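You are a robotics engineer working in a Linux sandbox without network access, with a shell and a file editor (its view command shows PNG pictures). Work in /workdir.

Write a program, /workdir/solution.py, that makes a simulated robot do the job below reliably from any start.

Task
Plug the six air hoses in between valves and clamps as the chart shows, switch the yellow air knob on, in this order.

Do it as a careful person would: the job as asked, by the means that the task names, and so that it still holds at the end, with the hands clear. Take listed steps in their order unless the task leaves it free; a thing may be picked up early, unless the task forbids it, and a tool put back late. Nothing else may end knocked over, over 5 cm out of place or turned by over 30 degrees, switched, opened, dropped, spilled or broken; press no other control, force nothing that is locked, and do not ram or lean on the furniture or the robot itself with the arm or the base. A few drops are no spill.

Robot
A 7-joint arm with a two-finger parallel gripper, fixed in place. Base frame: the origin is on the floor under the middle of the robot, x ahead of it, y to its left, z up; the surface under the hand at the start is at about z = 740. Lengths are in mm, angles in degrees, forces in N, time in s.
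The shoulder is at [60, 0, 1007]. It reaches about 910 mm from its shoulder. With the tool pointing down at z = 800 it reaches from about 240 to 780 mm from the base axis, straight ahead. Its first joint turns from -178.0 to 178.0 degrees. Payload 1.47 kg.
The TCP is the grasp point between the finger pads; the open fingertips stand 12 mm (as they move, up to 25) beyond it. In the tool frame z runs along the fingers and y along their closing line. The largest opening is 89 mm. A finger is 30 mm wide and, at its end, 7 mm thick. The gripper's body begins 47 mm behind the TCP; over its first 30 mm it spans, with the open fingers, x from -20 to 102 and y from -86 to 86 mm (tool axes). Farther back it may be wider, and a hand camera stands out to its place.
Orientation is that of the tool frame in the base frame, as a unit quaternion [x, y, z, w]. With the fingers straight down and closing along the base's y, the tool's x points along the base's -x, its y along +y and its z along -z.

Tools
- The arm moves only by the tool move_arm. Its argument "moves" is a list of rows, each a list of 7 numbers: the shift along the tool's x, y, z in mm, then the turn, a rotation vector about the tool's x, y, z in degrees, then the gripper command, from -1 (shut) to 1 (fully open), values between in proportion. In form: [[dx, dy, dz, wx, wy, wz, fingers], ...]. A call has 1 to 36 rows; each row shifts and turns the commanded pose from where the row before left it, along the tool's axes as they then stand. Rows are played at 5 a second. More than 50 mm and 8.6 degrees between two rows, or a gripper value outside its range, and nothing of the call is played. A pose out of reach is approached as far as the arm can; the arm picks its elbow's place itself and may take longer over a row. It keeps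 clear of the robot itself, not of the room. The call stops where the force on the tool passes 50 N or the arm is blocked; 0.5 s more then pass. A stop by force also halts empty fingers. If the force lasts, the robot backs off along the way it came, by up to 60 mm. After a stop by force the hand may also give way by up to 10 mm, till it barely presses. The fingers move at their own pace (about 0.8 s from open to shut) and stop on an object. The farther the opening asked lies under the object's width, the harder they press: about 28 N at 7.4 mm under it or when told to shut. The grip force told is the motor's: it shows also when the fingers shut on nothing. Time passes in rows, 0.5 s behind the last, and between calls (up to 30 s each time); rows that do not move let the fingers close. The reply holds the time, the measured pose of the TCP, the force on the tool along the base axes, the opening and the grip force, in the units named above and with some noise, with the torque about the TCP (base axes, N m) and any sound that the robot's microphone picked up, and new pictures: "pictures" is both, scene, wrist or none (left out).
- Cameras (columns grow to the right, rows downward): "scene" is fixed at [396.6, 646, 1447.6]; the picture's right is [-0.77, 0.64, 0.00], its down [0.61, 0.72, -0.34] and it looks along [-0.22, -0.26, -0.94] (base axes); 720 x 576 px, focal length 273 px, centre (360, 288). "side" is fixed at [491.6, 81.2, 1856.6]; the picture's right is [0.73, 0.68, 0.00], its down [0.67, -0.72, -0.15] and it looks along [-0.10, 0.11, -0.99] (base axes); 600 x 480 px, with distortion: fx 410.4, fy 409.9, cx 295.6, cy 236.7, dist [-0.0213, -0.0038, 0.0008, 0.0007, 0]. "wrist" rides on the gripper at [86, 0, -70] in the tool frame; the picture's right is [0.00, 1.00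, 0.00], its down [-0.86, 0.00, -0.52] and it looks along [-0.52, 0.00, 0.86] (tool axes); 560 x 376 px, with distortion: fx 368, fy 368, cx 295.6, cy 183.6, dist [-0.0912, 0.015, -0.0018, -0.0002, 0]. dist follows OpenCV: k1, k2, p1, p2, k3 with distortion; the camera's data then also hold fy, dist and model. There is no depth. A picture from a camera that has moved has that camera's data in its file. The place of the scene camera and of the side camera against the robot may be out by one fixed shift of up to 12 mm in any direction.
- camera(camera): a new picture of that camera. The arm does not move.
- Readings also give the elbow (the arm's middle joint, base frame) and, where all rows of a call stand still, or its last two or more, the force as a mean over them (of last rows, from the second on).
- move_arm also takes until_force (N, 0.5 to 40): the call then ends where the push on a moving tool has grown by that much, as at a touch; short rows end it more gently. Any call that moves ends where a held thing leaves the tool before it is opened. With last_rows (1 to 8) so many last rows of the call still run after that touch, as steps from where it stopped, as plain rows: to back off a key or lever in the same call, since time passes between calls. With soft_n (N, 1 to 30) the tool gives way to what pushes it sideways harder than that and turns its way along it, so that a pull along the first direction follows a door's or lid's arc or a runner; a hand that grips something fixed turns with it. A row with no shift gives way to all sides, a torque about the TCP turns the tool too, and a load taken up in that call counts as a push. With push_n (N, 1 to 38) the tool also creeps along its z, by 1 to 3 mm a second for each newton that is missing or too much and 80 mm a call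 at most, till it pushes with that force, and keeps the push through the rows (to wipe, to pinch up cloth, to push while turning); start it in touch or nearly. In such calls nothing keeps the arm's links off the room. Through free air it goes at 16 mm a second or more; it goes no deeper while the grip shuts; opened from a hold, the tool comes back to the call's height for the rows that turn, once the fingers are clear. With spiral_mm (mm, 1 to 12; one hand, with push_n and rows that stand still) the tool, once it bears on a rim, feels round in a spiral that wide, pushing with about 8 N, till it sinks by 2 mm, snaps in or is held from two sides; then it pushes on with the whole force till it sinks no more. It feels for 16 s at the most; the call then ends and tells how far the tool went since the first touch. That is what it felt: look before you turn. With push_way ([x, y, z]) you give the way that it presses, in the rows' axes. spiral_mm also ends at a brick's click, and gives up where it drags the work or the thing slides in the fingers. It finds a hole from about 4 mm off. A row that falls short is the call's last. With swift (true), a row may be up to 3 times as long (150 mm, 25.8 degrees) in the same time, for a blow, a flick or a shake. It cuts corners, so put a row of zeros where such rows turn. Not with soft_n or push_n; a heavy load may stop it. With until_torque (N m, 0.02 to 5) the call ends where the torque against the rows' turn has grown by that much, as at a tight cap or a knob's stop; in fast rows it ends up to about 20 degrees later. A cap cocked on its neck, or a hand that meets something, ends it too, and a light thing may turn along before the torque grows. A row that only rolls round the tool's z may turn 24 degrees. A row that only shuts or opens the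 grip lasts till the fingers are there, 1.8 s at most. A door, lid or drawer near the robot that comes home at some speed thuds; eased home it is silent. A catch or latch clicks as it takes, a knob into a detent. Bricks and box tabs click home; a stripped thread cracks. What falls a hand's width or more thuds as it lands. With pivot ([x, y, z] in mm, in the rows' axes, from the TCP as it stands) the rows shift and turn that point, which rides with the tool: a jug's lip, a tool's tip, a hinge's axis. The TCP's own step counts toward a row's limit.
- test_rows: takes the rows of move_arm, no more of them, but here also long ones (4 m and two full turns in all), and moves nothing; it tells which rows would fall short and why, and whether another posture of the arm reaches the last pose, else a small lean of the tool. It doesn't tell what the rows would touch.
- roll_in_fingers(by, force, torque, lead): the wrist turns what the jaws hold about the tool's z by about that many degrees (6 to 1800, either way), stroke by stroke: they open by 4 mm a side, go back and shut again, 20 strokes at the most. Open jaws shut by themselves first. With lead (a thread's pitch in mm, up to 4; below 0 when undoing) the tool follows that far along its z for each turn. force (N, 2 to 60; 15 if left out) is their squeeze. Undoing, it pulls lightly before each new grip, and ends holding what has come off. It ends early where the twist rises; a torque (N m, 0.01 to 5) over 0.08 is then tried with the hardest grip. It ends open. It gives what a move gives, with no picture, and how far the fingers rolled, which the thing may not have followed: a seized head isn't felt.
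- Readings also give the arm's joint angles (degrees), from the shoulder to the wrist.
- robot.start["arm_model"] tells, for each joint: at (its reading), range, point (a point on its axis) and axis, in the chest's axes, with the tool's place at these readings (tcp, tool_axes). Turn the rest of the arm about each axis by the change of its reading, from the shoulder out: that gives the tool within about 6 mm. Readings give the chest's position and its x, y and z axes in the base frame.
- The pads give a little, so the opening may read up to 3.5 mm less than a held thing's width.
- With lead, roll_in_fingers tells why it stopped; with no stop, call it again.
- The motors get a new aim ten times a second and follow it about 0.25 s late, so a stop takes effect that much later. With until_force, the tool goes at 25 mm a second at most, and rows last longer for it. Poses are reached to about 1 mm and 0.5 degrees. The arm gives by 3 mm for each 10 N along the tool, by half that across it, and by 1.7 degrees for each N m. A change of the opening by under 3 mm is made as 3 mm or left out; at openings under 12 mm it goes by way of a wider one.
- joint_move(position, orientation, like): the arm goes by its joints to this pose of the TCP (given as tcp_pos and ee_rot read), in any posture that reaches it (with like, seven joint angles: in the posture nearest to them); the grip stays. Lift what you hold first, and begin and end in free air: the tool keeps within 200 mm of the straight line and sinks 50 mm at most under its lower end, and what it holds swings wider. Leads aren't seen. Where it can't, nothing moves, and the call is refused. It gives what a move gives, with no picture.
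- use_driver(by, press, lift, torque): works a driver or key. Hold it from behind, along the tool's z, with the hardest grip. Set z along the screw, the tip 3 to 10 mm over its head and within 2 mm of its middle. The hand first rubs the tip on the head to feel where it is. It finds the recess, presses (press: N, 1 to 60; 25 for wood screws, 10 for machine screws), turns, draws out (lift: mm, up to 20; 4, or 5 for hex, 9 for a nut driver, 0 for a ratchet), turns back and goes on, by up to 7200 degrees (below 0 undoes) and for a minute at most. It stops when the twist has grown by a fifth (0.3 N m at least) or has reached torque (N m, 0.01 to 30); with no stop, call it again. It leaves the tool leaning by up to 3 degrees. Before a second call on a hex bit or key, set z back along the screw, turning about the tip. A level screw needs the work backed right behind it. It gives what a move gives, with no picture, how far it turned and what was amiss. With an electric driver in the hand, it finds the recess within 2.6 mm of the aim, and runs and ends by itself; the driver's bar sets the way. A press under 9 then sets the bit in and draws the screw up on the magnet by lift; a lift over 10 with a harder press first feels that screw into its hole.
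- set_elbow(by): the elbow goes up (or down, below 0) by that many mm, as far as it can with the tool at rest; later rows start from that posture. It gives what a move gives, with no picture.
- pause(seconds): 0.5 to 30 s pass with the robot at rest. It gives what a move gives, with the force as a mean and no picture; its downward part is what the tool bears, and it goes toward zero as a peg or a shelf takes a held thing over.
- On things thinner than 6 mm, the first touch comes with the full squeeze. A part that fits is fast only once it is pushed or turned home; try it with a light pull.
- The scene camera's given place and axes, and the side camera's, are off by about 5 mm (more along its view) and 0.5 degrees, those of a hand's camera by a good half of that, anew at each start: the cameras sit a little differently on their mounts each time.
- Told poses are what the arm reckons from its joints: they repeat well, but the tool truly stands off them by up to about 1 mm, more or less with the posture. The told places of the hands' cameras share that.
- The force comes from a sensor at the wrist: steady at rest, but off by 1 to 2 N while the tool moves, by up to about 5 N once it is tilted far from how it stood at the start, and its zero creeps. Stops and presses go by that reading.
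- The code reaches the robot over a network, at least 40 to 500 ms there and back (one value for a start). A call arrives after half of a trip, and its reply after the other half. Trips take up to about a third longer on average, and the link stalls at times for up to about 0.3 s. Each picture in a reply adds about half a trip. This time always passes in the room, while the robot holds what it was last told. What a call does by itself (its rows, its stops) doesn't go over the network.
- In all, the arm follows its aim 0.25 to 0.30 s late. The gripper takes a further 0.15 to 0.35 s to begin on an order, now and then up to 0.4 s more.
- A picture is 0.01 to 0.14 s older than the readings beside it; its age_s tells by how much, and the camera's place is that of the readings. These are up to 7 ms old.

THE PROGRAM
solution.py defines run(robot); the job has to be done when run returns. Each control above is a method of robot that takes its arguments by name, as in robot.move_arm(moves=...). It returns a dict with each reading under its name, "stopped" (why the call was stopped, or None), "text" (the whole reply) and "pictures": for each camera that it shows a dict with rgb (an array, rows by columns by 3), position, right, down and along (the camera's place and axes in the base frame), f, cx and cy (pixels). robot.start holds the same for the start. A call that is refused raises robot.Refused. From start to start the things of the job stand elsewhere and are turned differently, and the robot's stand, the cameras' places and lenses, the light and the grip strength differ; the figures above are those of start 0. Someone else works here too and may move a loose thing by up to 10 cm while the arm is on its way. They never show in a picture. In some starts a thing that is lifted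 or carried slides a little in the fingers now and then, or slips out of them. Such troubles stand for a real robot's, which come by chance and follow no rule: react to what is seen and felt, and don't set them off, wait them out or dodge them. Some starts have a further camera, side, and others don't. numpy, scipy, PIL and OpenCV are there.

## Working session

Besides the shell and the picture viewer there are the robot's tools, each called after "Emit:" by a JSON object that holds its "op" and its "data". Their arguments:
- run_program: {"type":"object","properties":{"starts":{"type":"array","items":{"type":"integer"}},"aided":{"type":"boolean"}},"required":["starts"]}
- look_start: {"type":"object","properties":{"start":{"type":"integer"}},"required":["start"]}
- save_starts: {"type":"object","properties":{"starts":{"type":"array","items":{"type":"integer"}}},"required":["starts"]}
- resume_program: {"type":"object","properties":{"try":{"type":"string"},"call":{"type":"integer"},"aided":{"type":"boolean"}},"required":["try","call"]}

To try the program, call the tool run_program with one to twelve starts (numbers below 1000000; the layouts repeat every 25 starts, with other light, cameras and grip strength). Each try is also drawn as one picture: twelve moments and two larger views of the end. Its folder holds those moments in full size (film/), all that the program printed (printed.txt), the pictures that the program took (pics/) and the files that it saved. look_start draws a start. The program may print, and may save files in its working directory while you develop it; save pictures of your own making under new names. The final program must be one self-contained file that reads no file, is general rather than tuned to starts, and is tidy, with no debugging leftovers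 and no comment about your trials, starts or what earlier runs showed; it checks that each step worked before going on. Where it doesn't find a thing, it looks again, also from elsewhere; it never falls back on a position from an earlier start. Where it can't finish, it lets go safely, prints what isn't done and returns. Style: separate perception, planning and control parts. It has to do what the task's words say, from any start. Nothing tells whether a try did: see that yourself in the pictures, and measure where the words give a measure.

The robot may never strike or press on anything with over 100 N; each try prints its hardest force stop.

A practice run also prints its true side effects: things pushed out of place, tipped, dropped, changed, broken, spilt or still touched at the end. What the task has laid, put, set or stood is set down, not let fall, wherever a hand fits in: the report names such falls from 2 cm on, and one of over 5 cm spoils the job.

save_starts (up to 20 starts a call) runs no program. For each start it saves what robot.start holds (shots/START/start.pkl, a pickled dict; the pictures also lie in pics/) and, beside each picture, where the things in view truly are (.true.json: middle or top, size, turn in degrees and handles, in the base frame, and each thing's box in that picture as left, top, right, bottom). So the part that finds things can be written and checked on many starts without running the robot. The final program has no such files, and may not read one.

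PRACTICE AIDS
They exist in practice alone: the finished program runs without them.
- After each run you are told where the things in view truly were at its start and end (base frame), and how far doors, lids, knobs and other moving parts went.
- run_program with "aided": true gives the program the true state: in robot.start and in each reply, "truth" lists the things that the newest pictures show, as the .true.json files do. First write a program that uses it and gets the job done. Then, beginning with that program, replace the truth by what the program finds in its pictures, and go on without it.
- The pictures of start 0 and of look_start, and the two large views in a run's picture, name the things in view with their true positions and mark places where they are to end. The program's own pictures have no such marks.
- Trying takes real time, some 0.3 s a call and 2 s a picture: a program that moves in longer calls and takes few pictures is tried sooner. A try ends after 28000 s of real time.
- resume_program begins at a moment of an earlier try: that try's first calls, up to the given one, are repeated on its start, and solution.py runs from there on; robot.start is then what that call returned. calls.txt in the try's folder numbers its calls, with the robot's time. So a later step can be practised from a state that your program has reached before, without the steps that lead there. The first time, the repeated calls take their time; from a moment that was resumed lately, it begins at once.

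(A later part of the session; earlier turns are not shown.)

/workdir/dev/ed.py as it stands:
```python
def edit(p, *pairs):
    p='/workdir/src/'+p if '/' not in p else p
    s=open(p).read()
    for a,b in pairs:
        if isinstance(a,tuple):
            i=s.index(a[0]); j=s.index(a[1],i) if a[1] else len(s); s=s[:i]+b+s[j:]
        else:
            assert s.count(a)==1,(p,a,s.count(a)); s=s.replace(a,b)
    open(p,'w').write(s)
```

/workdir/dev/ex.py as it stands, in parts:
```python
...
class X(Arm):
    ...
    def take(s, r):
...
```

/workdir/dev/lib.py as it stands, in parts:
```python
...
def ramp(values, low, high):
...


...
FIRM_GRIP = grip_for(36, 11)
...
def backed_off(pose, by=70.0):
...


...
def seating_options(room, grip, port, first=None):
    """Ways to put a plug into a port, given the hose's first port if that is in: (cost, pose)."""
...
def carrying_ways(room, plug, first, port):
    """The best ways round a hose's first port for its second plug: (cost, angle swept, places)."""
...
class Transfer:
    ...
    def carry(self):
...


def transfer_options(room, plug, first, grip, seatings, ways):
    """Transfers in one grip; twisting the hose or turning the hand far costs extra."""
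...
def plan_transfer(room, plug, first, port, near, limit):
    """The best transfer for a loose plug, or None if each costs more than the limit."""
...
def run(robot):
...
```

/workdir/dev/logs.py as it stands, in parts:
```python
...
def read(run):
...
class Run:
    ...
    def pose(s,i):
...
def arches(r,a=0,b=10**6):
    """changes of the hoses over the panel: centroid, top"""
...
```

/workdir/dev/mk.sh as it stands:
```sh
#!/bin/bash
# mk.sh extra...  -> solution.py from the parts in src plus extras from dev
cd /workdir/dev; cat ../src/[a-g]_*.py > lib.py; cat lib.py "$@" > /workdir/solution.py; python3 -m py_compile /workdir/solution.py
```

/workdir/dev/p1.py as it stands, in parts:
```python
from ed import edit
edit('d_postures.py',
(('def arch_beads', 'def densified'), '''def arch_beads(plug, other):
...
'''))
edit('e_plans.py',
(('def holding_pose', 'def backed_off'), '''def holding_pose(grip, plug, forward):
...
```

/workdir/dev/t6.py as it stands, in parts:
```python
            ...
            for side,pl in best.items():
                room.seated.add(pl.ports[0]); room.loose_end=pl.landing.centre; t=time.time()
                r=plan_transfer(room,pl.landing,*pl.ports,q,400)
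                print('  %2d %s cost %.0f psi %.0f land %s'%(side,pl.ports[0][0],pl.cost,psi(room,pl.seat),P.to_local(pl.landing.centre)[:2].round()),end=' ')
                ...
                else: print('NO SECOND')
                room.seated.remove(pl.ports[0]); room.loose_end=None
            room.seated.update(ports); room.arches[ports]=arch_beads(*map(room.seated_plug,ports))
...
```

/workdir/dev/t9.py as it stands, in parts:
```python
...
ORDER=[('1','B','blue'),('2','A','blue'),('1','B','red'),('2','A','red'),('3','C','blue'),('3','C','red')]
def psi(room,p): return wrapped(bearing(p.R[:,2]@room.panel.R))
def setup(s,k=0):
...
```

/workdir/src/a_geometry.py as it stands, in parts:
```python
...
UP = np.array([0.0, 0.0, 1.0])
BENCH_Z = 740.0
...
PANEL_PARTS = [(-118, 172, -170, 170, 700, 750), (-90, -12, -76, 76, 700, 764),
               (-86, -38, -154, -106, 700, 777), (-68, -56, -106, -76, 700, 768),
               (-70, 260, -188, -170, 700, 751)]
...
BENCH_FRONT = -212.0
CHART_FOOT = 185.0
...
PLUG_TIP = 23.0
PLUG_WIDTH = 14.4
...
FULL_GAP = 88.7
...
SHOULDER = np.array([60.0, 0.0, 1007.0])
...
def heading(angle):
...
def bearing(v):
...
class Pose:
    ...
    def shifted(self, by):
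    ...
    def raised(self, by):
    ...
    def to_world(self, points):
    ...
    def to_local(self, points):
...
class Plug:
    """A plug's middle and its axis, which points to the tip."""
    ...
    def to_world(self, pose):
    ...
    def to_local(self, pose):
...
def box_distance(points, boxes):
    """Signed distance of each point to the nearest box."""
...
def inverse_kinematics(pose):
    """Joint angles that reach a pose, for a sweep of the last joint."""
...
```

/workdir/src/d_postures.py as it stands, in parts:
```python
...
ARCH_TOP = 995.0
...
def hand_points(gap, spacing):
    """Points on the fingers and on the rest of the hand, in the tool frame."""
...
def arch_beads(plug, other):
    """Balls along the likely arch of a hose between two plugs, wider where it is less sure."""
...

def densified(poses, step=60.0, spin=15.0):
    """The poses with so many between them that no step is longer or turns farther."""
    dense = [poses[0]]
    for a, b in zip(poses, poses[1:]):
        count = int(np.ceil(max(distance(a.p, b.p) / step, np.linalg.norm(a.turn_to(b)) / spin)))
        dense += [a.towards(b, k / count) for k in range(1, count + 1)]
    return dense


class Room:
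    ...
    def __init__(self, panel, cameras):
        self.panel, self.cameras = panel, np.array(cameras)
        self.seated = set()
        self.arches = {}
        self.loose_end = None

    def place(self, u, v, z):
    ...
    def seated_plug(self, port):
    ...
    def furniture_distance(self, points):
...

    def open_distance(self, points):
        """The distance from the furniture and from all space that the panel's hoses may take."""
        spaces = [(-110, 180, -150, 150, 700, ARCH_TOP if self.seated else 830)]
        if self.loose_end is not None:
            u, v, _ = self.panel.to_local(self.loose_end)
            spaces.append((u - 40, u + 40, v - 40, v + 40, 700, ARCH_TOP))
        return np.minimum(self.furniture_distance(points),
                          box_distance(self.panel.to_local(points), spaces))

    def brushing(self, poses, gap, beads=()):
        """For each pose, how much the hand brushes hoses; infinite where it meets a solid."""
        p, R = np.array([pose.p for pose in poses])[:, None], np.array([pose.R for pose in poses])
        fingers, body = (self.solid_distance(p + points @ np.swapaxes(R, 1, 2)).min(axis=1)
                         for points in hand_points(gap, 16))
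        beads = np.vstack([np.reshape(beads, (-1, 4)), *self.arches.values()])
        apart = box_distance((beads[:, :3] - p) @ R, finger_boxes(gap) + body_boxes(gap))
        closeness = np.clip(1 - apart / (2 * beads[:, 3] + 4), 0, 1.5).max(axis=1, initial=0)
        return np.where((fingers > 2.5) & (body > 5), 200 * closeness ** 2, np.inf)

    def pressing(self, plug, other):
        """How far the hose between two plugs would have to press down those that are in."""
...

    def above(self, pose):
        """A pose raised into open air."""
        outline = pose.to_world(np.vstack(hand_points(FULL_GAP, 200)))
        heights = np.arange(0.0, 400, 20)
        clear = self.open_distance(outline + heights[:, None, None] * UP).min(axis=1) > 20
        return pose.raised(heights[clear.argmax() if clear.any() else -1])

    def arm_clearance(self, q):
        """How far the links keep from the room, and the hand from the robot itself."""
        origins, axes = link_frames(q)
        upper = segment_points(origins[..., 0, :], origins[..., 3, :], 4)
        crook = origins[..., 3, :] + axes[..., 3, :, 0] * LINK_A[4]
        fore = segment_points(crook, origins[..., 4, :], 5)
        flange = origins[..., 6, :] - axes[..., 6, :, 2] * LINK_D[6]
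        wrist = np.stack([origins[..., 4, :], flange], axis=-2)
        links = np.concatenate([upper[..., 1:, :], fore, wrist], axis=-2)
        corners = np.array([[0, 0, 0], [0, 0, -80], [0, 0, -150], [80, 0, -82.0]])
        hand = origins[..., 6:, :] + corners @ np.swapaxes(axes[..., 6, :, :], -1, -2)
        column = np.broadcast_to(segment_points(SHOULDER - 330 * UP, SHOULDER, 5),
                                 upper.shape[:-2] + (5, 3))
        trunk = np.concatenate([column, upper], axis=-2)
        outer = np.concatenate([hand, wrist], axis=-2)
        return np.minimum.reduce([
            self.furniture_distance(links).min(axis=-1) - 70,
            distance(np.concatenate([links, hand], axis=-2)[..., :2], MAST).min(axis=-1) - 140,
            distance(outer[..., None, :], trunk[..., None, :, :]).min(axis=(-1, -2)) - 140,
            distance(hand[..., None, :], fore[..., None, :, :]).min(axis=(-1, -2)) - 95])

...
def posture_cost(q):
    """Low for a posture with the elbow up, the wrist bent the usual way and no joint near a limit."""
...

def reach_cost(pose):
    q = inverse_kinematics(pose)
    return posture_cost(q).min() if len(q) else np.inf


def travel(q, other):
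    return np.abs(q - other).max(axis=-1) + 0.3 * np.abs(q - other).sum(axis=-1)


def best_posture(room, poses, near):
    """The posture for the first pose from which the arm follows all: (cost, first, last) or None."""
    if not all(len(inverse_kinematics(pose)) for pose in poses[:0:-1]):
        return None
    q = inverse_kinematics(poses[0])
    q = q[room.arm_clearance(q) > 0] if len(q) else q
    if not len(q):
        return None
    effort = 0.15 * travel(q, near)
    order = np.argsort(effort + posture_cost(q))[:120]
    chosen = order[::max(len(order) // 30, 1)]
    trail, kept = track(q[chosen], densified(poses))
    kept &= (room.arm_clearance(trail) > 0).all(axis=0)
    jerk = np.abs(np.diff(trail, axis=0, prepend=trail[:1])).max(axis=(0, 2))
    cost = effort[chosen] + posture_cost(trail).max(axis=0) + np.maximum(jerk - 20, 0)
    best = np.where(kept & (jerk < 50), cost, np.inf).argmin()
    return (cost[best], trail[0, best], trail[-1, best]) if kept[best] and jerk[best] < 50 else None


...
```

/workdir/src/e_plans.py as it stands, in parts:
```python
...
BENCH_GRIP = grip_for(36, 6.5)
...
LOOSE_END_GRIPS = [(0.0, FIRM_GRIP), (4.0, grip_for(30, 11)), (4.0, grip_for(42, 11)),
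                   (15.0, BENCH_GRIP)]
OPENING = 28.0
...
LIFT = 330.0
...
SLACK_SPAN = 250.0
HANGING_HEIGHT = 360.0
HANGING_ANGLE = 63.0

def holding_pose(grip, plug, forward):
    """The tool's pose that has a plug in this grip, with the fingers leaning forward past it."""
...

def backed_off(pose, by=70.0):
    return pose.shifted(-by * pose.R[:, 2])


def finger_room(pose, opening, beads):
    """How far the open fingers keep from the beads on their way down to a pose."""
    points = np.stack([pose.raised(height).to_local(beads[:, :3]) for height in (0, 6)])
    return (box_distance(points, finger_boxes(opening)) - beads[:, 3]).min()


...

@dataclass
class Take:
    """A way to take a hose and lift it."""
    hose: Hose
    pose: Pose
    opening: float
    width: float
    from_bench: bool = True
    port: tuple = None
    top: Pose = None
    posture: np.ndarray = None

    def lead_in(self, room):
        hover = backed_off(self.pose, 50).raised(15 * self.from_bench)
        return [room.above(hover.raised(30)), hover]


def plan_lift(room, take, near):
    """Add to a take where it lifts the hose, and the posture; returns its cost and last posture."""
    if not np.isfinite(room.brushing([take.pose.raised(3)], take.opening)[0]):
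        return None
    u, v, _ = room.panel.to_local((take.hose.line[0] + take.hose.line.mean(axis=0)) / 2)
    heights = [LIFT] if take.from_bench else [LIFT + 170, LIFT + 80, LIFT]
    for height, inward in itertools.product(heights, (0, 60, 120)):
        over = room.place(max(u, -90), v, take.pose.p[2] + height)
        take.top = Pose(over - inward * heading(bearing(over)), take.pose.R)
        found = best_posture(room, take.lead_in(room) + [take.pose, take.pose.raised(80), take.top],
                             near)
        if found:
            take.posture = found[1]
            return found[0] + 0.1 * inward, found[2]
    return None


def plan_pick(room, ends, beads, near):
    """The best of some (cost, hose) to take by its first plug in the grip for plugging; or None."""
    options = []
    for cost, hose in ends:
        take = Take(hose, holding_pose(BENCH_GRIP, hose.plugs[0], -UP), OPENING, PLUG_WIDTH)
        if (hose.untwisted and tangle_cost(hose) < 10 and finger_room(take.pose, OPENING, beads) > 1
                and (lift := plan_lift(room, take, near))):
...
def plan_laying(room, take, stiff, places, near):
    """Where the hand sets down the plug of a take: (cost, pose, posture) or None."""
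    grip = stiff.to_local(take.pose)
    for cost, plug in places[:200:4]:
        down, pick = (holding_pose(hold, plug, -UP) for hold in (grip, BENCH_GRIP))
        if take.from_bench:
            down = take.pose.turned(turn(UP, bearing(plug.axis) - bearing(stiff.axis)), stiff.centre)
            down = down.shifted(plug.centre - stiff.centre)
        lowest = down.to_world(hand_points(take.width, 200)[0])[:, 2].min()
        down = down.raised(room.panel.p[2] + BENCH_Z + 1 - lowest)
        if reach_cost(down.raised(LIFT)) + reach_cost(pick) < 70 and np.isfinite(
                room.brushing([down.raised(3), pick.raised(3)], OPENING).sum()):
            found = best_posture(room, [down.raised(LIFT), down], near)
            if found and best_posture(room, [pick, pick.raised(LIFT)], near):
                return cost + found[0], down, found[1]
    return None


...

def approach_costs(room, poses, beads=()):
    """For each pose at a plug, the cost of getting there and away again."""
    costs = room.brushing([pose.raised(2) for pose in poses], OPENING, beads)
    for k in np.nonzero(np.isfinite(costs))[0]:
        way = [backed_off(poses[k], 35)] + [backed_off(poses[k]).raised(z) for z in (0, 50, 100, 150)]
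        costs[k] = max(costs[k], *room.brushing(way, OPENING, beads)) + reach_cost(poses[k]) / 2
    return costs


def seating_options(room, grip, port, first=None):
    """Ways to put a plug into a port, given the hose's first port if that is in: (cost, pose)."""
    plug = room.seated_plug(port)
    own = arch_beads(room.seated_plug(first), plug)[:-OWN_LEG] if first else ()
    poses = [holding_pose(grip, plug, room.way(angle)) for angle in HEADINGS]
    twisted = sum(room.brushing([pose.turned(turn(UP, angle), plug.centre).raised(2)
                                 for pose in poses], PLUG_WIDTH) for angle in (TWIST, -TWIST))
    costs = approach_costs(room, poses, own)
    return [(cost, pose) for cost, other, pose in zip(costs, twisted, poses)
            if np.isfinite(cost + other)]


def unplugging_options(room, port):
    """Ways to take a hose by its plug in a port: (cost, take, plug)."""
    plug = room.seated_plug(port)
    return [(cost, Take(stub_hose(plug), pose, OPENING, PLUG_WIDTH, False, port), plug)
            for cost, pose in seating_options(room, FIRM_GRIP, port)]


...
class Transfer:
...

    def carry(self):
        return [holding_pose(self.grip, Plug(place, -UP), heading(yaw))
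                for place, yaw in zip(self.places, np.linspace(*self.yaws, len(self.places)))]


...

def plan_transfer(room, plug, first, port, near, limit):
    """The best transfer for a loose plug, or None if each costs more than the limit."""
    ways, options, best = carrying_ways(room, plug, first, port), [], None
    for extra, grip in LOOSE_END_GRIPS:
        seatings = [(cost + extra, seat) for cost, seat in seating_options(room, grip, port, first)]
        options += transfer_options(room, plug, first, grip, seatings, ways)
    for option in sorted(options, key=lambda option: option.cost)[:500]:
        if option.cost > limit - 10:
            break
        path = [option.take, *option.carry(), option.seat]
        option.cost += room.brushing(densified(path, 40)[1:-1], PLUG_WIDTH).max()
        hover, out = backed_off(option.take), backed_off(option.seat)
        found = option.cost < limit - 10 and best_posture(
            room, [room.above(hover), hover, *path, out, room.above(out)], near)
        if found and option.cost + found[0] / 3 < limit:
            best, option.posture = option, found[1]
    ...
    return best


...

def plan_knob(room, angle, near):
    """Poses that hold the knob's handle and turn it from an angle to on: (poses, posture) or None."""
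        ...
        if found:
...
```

```bash
cd /workdir/dev; cat > t10.py <<'E'
from t9 import *
import cProfile,pstats
room,q=setup(0,0); room.seated.add(('B','blue'))
plug=Plug(room.place(65,-62,773),-UP); first,port=('B','blue'),('1','blue')
ways=carrying_ways(room,plug,first,port)
o=sorted(transfer_options(room,plug,first,FIRM_GRIP,seating_options(room,FIRM_GRIP,port,first),ways),key=lambda o:o.cost)
print(sorted({round(psi(room,x.take)) for x in o}))
for x in o[:4]:
    path=[x.take,*x.carry(),x.seat]; hover,out=backed_off(x.take),backed_off(x.seat)
    print(x.cost,psi(room,x.take),psi(room,x.seat),room.brushing(densified(path,40),PLUG_WIDTH),[len(inverse_kinematics(p)) for p in [room.above(hover),hover,*path,out,room.above(out)]])
room,q=setup(17,3); room.seated.add(('2','red')); plug=Plug(room.place(-140,30,763),-UP)
cProfile.run("plan_transfer(room,plug,('2','red'),('A','red'),q,400)",'/tmp/p'); pstats.Stats('/tmp/p').sort_stats('cumtime').print_stats(16)
E
python3 t10.py | cut -c1-260
```

```text
[-120, 90]
76.37497563947761 90.00000000004502 -30.00000000000003 [0. 0. 0. 0. 0. 0. 0. 0. 0. 0. 0. 0. 0. 0. 0. 0. 0.] [0, 60, 52, 62, 72, 76, 109, 132, 154, 178, 183, 214, 255, 264, 260, 222, 344, 207, 154]
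77.54504051414396 90.00000000004502 -15.0 [0. 0. 0. 0. 0. 0. 0. 0. 0. 0. 0. 0. 0. 0. 0. 0. 0.] [0, 60, 52, 62, 69, 74, 95, 131, 148, 167, 180, 193, 217, 257, 274, 269, 328, 230, 149]
77.7474489556313 90.00000000004502 -45.00000000000003 [0. 0. 0. 0. 0. 0. 0. 0. 0. 0. 0. 0. 0. 0. 0. 0. 0.] [0, 60, 52, 62, 72, 76, 121, 143, 164, 179, 204, 245, 267, 261, 211, 187, 214, 190, 146]
79.87497563947761 90.00000000004502 -30.00000000000003 [0. 0. 0. 0. 0. 0. 0. 0. 0. 0. 0. 0. 0. 0. 0. 0. 0.] [0, 60, 52, 62, 70, 75, 99, 133, 157, 181, 193, 217, 261, 272, 260, 222, 344, 207, 154]
Thu Dec 24 21:54:31 2026    /tmp/p

         13489312 function calls in 26.010 seconds

   Ordered by: cumulative time
   List reduced from 219 to 16 due to restriction <16>

   ncalls  tottime  percall  cumtime  percall filename:lineno(function)
        1    0.000    0.000   26.016   26.016 {built-in method builtins.exec}
        1    0.000    0.000   26.016   26.016 <string>:1(<module>)
        1    0.028    0.028   26.015   26.015 /workdir/dev/lib.py:1350(plan_transfer)
      299    0.033    0.000   17.805    0.060 /workdir/dev/lib.py:970(best_posture)
      220    1.670    0.008   10.360    0.047 /workdir/dev/lib.py:267(track)
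    17934    1.579    0.000    6.027    0.000 /workdir/dev/lib.py:222(link_frames)
   303877    5.181    0.000    5.181    0.000 {method 'reduce' of 'numpy.ufunc' objects}
      481    0.055    0.000    5.041    0.010 /workdir/dev/lib.py:892(brushing)
   165795    2.647    0.000    4.883    0.000 /workdir/dev/lib.py:215(link_turn)
     4102    1.269    0.000    4.770    0.001 /workdir/dev/lib.py:185(box_distance)
     2061    0.114    0.000    4.012    0.002 /workdir/dev/lib.py:866(furniture_distance)
     1443    0.093    0.000    3.891    0.003 /workdir/dev/lib.py:895(<genexpr>)
     5751    1.499    0.000    3.866    0.001 /workdir/dev/lib.py:240(inverse_kinematics)
      962    0.082    0.000    3.788    0.004 /workdir/dev/lib.py:874(solid_distance)
      299    0.003    0.000    3.620    0.012 {built-in method builtins.all}
     5681    0.018    0.000    3.617    0.001 /workdir/dev/lib.py:972(<genexpr>)
```

```bash
cd /workdir/dev; cat > p2.py <<'E'
from ed import edit
edit('d_postures.py',
(('    def open_distance', '    def brushing'), '''    def open_distance(self, points):
        """The distance from the furniture and from all space that the panel's hoses may take."""
        spaces = [(-110, 180, -150, 150, 700, 900 if self.seated else 830)]
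        for beads in [*self.arches.values(), *self.loose_arches.values()]:
            local = self.panel.to_local(beads[:, :3])
            (u, v, _), (far_u, far_v, _) = local.min(axis=0) - 35, local.max(axis=0) + 35
            spaces.append((u, far_u, v, far_v, 700, ARCH_TOP))
        return np.minimum(self.furniture_distance(points),
                          box_distance(self.panel.to_local(points), spaces))

'''),
('''        self.loose_end = None
''','''        self.loose_arches = {}
'''),
(('    def above', '    def arm_clearance'), '''    def above(self, pose):
        """A pose raised into open air, and drawn towards the robot as far as its reach demands."""
        outline = pose.to_world(np.vstack(hand_points(FULL_GAP, 200)))
        for inward in (0, 30, 60, 90, 120):
            shifts = np.outer(np.arange(0.0, 400, 20), UP) - inward * heading(bearing(pose.p))
            clear = self.open_distance(outline + shifts[:, None]).min(axis=1) > 20
            high = pose.shifted(shifts[clear.argmax() if clear.any() else -1])
            if len(inverse_kinematics(high)) > 25:
                break
        return high

    def way_out(self, pose):
        """From a pose at a plug, back along the fingers and then up into open air."""
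        out = backed_off(pose)
        return [out, self.above(out)]

    def reach_cost(self, pose):
        q = inverse_kinematics(pose)
        q = q[::len(q) // 40 + 1]
        return posture_cost(q[self.arm_clearance(q) > 0]).min(initial=np.inf)

'''),
(('def reach_cost(pose)', 'def travel'), ''),
('''def densified(''','''def backed_off(pose, by=70.0):
    return pose.shifted(-by * pose.R[:, 2])


def densified('''),
('''    if not all(len(inverse_kinematics(pose)) for pose in poses[:0:-1]):
        return None
    q = inverse_kinematics(poses[0])
    q = q[room.arm_clearance(q) > 0] if len(q) else q
''','''    q = inverse_kinematics(poses[0])
    q = q[room.arm_clearance(q) > 0]
'''))
edit('e_plans.py',
(('def backed_off','def finger_room'),''),
('reach_cost(down.raised(LIFT)) + reach_cost(pick) < 70','room.reach_cost(down.raised(LIFT)) + room.reach_cost(pick) < 70'),
(('def approach_costs','def seating_options'),'''def approach_costs(room, poses, beads=()):
    """For each pose at a plug, the cost of getting there and away again."""
    costs = room.brushing([pose.raised(2) for pose in poses], OPENING, beads)
    for k in np.nonzero(costs < 300)[0]:
        way = densified([poses[k], *room.way_out(poses[k])], 45)
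        costs[k] = (max(costs[k], *room.brushing(way[1:], OPENING, beads))
                    + max(room.reach_cost(way[0]), room.reach_cost(way[-1])) / 2)
    return costs


'''),
(('def plan_transfer','@dataclass\nclass Placing'),'''def plan_transfer(room, plug, first, seatings, near, breadth=150):
    """The best transfer for a loose plug, given the port and each grip's seatings; or None."""
    port, by_grip = seatings
    ways, plans = carrying_ways(room, plug, first, port), []
    options = [option for grip, seats in by_grip
               for option in transfer_options(room, plug, first, grip, seats, ways)]
    options = sorted(options, key=lambda option: option.cost)[:breadth]
    for option in options:
        option.cost += room.brushing(densified(option.path(), 60)[1:-1], PLUG_WIDTH).max()
    for option in sorted(options, key=lambda option: option.cost)[:breadth // 4]:
        path = room.way_out(option.take)[::-1] + option.path() + room.way_out(option.seat)
        if np.isfinite(option.cost) and (found := best_posture(room, path, near)):
            option.cost, option.posture = option.cost + found[0] / 3, found[1]
            plans.append(option)
        if len(plans) > breadth // 40:
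            break
    return min(plans, key=lambda plan: plan.cost, default=None)


'''),
('''    def carry(self):
        return [holding_pose(self.grip, Plug(place, -UP), heading(yaw))
                for place, yaw in zip(self.places, np.linspace(*self.yaws, len(self.places)))]
''','''    def path(self):
        carry = [holding_pose(self.grip, Plug(place, -UP), heading(yaw))
                 for place, yaw in zip(self.places, np.linspace(*self.yaws, len(self.places)))]
        return [self.take, *carry, self.seat]
'''),
('''def unplugging_options''','''def second_seatings(room, first, port, grips=LOOSE_END_GRIPS):
    """A hose's second port, and for each grip the ways to put its plug in."""
    return port, [(grip, [(cost + extra, seat)
                          for cost, seat in seating_options(room, grip, port, first)])
                  for extra, grip in grips]


def unplugging_options'''),
(('@dataclass\nclass Placing','def plan_knob'),'''@dataclass
class Placing:
    """A way to put in a hose's first plug.

    The hose comes down a little aside, so that its free plug touches open ground and is then
    dragged to where it stands.
    """
    cost: float
    ports: tuple
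    seat: Pose
    aside: np.ndarray
    landing: Plug
    posture: np.ndarray = None

    def way_in(self):
        over = self.seat.shifted(self.aside)
        return [over.raised(HANGING_HEIGHT), over.raised(70), self.seat.raised(50)]


def landing_cost(room, spots):
    """How likely a plug that comes down at one of these spots is to meet something."""
    u, v, _ = room.panel.to_local(spots).T
    tall = [box for box in PANEL_PARTS if box[5] > 760]
    space = np.minimum.reduce([box_distance(np.column_stack([u, v, 0 * u + 765]), tall),
                               u - BENCH_FRONT, CHART_FOOT - u])
    return 200 * ramp(space, 30, 0).mean()


def placing_for(room, ports, seat, side):
    """The placing that goes with a way to seat the first plug and the side on which the hose hangs."""
    held, angle = room.seated_plug(ports[0]), bearing(seat.R[:, 2]) - side * HANGING_ANGLE
    spots = np.array([held.centre + reach * heading(angle + off)
                      for reach in (66, 54, 78) for off in (0, -22, 22)])
    cost, off = min((landing_cost(room, spots + 18 * heading(angle + off)) + 0.1 * abs(off), off)
                    for off in (0, 45, -45, 90, -90))
    u, v, _ = room.panel.to_local(spots[0] + 18 * heading(angle + off))
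    floor = 750 if box_distance(np.array([u, v, 745]), PANEL_PARTS[:1]) < 0 else BENCH_Z
    placing = Placing(cost, ports, seat, 32 * heading(angle + off),
                      Plug(room.place(u, v, floor + PLUG_TIP), -UP))
    placing.cost += (room.brushing(densified(placing.way_in(), 50), PLUG_WIDTH).max()
                     + 0.5 * room.pressing(held, placing.landing))
    return placing


def plan_placings(room, ports, near):
    """The best placing for each side (1 or -1) on which the hose may lie when it is picked."""
    options, seconds, best = [], {}, {}
    for order in (ports, ports[::-1]):
        seconds[order] = second_seatings(room, *order, LOOSE_END_GRIPS[:1])
        for (cost, seat), side in itertools.product(
                seating_options(room, BENCH_GRIP, order[0]), (1, -1)):
            placing = placing_for(room, order, seat, side)
            placing.cost += cost
            options.append((side, placing))
    for side, placing in sorted(options, key=lambda option: option[1].cost)[:24]:
        limit = min([other.cost + 80 * (its != side) for its, other in best.items()], default=500)
        path = placing.way_in() + [placing.seat] + room.way_out(placing.seat)
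        if placing.cost + 50 < limit and (found := best_posture(room, path, near)):
            rest = plan_transfer(room, placing.landing, placing.ports[0], seconds[placing.ports],
                                 found[2], 39)
            if rest and placing.cost + rest.cost < limit:
                placing.cost, placing.posture = placing.cost + rest.cost, found[1]
                best[side] = placing
    return best


'''))
E
python3 p2.py; ./mk.sh; python3 - <<'E'
s=open('/workdir/dev/t6.py').read()
s=s.replace("room.loose_end=pl.landing.centre;","room.loose_arches[0]=arch_beads(room.seated_plug(pl.ports[0]),pl.landing);").replace("plan_transfer(room,pl.landing,*pl.ports,q,400)","plan_transfer(room,pl.landing,pl.ports[0],second_seatings(room,*pl.ports),q)").replace("room.loose_end=None","room.loose_arches={}")
open('/workdir/dev/t6.py','w').write(s)
E
python3 t6.py 0 > /tmp/o0 2>&1 & python3 t6.py 17; wait; cat /tmp/o0
```

```text
== start 17 robot at [-408.  164. 1007.]
1 B blue 4.7s
  -1 1 cost 76 psi 30 land [-36. 132.] | cost 59 slant 42 psi -165>105 spin -90 via [ 41.  87. 854.] 3.5s
   1 1 cost 76 psi 150 land [-41. 127.] | cost 59 slant 42 psi -150>105 spin -105 via [ 38.  88. 854.] 4.1s
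2 A blue 9.6s
   1 A cost 113 psi -135 land [-47. 138.] | cost 93 slant 42 psi 30>75 spin 45 via [-99.  61. 908.] 3.6s
  -1 A cost 113 psi -105 land [95. 56.] | cost 66 slant 36 psi 120>75 spin -45 via [ 55. -28. 853.] 3.0s
1 B red 5.3s
  -1 1 cost 105 psi 45 land [-96. 128.] | cost 88 slant 42 psi -135>75 spin -150 via [ 45. 168. 909.] 3.8s
   1 1 cost 147 psi -90 land [-145.   10.] | cost 84 slant 42 psi 60>75 spin 15 via [-57. -83. 854.] 3.3s
2 A red 3.5s
  -1 2 cost 158 psi 90 land [-145.   38.] | cost 97 slant 42 psi -90>-105 spin -15 via [-77. 145. 854.] 4.4s
3 C blue 10.5s
   1 C cost 108 psi -15 land [  50. -194.] | cost 64 slant 42 psi 45>30 spin -15 via [ -44. -154.  853.] 4.1s
3 C red 3.8s
  -1 3 cost 202 psi 90 land [-145.  -10.] | cost 101 slant 42 psi 45>75 spin 30 via [-124. -171.  854.] 3.9s
knob ([[-0.87, 0.0, -0.5], [0.5, -0.0, -0.87]], array([-46., -20.,  -4., 134.,  28.,  49., 115.]))
== start 0 robot at [-518.  105. 1007.]
1 B blue 11.8s
  -1 B cost 95 psi 15 land [64. 61.] | cost 33 slant 42 psi -90>-60 spin 30 via [ 16.  73. 853.] 2.8s
   1 B cost 155 psi -15 land [ 64. -61.] | cost 83 slant 42 psi 90>30 spin -60 via [-24. -48. 853.] 3.6s
2 A blue 11.7s
  -1 A cost 135 psi -15 land [ 76. 179.] | cost 113 slant 42 psi -60>60 spin 120 via [-56. 167. 853.] 3.4s
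   1 A cost 191 psi -90 land [-34.  98.] | cost 79 slant 42 psi -30>15 spin 45 via [-76.  34. 853.] 3.2s
1 B red 13.3s
   1 1 cost 152 psi -90 land [-145.   10.] | cost 89 slant 42 psi 45>75 spin 30 via [-57. -83. 854.] 3.5s
2 A red 2.5s
  -1 2 cost 132 psi 90 land [-145.   38.] | cost 74 slant 42 psi -75>-90 spin -15 via [-77. 145. 854.] 3.5s
3 C blue 11.0s
   1 C cost 121 psi -15 land [  50. -194.] | cost 76 slant 42 psi 45>30 spin -15 via [ -44. -154.  853.] 3.9s
3 C red 10.7s
   1 3 cost 443 psi -30 land [ -91. -113.] | cost 99 slant 42 psi 15>75 spin 60 via [ -15. -162.  854.] 3.7s
knob ([[-0.87, 0.0, -0.5], [0.5, -0.0, -0.87]], array([ 117.,   31., -117.,  125.,   58.,   60.,  110.]))
```

```bash
cd /workdir/dev; cat > p3.py <<'E'
from ed import edit
edit('e_plans.py',
('''    def way_in(self):
        over = self.seat.shifted(self.aside)
        return [over.raised(HANGING_HEIGHT), over.raised(70), self.seat.raised(50)]
''','''    def way_in(self, room):
        over = self.seat.shifted(self.aside)
        return [room.above(over.raised(360)), over.raised(240), over.raised(70), self.seat.raised(50)]
'''),('placing.way_in(), 50)','placing.way_in(room)[1:], 50)'),('placing.way_in() +','placing.way_in(room) +'),('HANGING_HEIGHT = 360.0\n',''))
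E
python3 p3.py; ./mk.sh; cat > t11.py <<'E'
from t9 import *
for s in range(25):
    out=''
    for k,first,port in ((2,('1','red'),('B','red')),(3,('2','red'),('A','red')),(5,('3','red'),('C','red'))):
        room,q=setup(s,k) if k==2 else (room,q)
        for valve,clamp,colour in ORDER[:k]:
            ports=((valve,colour),(clamp,colour)); room.seated.update(ports); room.arches[ports]=arch_beads(*map(room.seated_plug,ports))
        o=sorted([(c,psi(room,p),np.degrees(np.arcsin(g.axis[0]))) for g,ss in second_seatings(room,first,port)[1][:3] for c,p in ss])
        out+=' | '+port[0]+' '+' '.join('%.0f@%.0f/%.0f'%x for x in o[:3])
    print(s,room.panel.to_local(SHOULDER)[:2],out)
E
python3 t11.py
```

```text
0 [-518.  105.]  | B 6@75/42 14@90/36 39@75/36 | A 0@-90/36 1@-75/36 4@-105/36 | C 25@75/42 30@75/36 89@90/30
1 [-475.   11.]  | B 6@75/42 12@90/36 39@75/36 | A 10@-90/42 14@-105/42 285@105/30 | C 3@105/36 4@75/42 5@90/36
2 [-529.   54.]  | B 6@75/42 13@90/36 39@75/36 | A 1@-75/36 1@-90/36 4@-75/42 | C 8@75/42 27@75/36 48@90/36
3 [-470.  113.]  | B 6@75/42 12@90/36 39@75/36 | A 0@-105/36 0@-90/36 1@-75/36 | C 5@75/42 11@90/36 15@90/42
4 [-526.   96.]  | B 6@75/42 15@90/36 39@75/36 | A 0@-90/36 1@-75/36 4@-75/42 | C 25@75/42 31@75/36 88@90/30
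5 [-523.  -42.]  | B 6@75/42 12@90/36 39@75/36 | A 2@-75/36 7@-75/42 8@-90/36 | C 4@75/42 6@90/36 7@90/42
6 [-481.   57.]  | B 6@75/42 12@90/36 39@75/36 | A 0@-105/36 0@-90/36 1@-75/36 | C 4@75/42 6@90/36 9@90/42
7 [-520.    6.]  | B 6@75/42 12@90/36 39@75/36 | A 1@-75/36 3@-90/36 4@-75/42 | C 4@75/42 9@90/36 11@90/42
8 [-484.  -48.]  | B 6@75/42 12@90/36 39@75/36 | A 1@-75/36 1@-90/36 4@-75/42 | C 1@105/36 4@90/42 4@75/42
9 [-475.    6.]  | B 6@75/42 12@90/36 39@75/36 | A 0@-90/36 1@-75/36 2@-105/36 | C 3@105/36 4@75/42 4@90/42
10 [-585.   54.]  | B 11@75/42 35@90/36 42@75/36 | A 5@-75/36 9@-75/42 19@-90/36 | C 43@75/36 108@75/30 129@60/42
11 [-537.   62.]  | B 6@75/42 15@90/36 39@75/36 | A 1@-75/36 2@-90/36 4@-75/42 | C 10@75/42 29@75/36 72@90/30
12 [-472.    3.]  | B 6@75/42 12@90/36 39@75/36 | A 112@-60/42 285@105/30 358@-45/30 | C 2@105/36 4@90/42 4@75/42
13 [-532.  158.]  | B 9@75/42 40@75/36 65@90/36 | A 0@-90/36 1@-75/36 4@-90/42 | C 131@60/42 140@75/30 168@60/36
14 [-523.  173.]  | B 9@75/42 40@75/36 71@90/36 | A 0@-90/36 1@-75/36 2@-105/36 | C 132@60/42 168@60/36 171@60/30
15 [-526.   -0.]  | B 6@75/42 12@90/36 39@75/36 | A 1@-75/36 4@-75/42 4@-90/36 | C 4@75/42 9@90/36 11@90/42
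16 [-532.    6.]  | B 6@75/42 12@90/36 39@75/36 | A 1@-75/36 4@-75/42 5@-90/36 | C 4@75/42 11@90/36 14@90/42
17 [-408.  164.]  | B 6@75/42 12@90/36 39@75/36 | A 0@-105/36 0@-90/36 2@-75/36 | C 6@75/42 10@90/36 11@90/42
18 [-472.  110.]  | B 6@75/42 12@90/36 39@75/36 | A 0@-105/36 0@-90/36 1@-75/36 | C 5@75/42 11@90/36 15@90/42
19 [-478.    8.]  | B 6@75/42 12@90/36 39@75/36 | A 0@-90/36 1@-75/36 2@-105/36 | C 4@105/36 4@75/42 5@90/36
20 [-408.  192.]  | B 6@75/42 12@90/36 39@75/36 | A 0@-105/36 0@-90/36 2@-75/36 | C 6@75/42 16@90/36 25@75/36
21 [-594.   45.]  | B 12@75/42 43@75/36 90@90/30 | A 7@-75/36 11@-75/42 39@-75/30 | C 112@75/30 129@60/42 167@60/36
22 [-526.  -40.]  | B 6@75/42 12@90/36 39@75/36 | A 2@-75/36 7@-75/42 9@-90/36 | C 4@75/42 6@90/36 8@90/42
23 [-470.   62.]  | B 6@75/42 12@90/36 39@75/36 | A 0@-90/36 1@-75/36 1@-105/36 | C 4@75/42 5@90/36 7@90/42
24 [-571.   57.]  | B 8@75/42 22@90/36 40@75/36 | A 2@-75/36 6@-75/42 10@-90/36 | C 27@75/42 37@75/36 103@75/30
```

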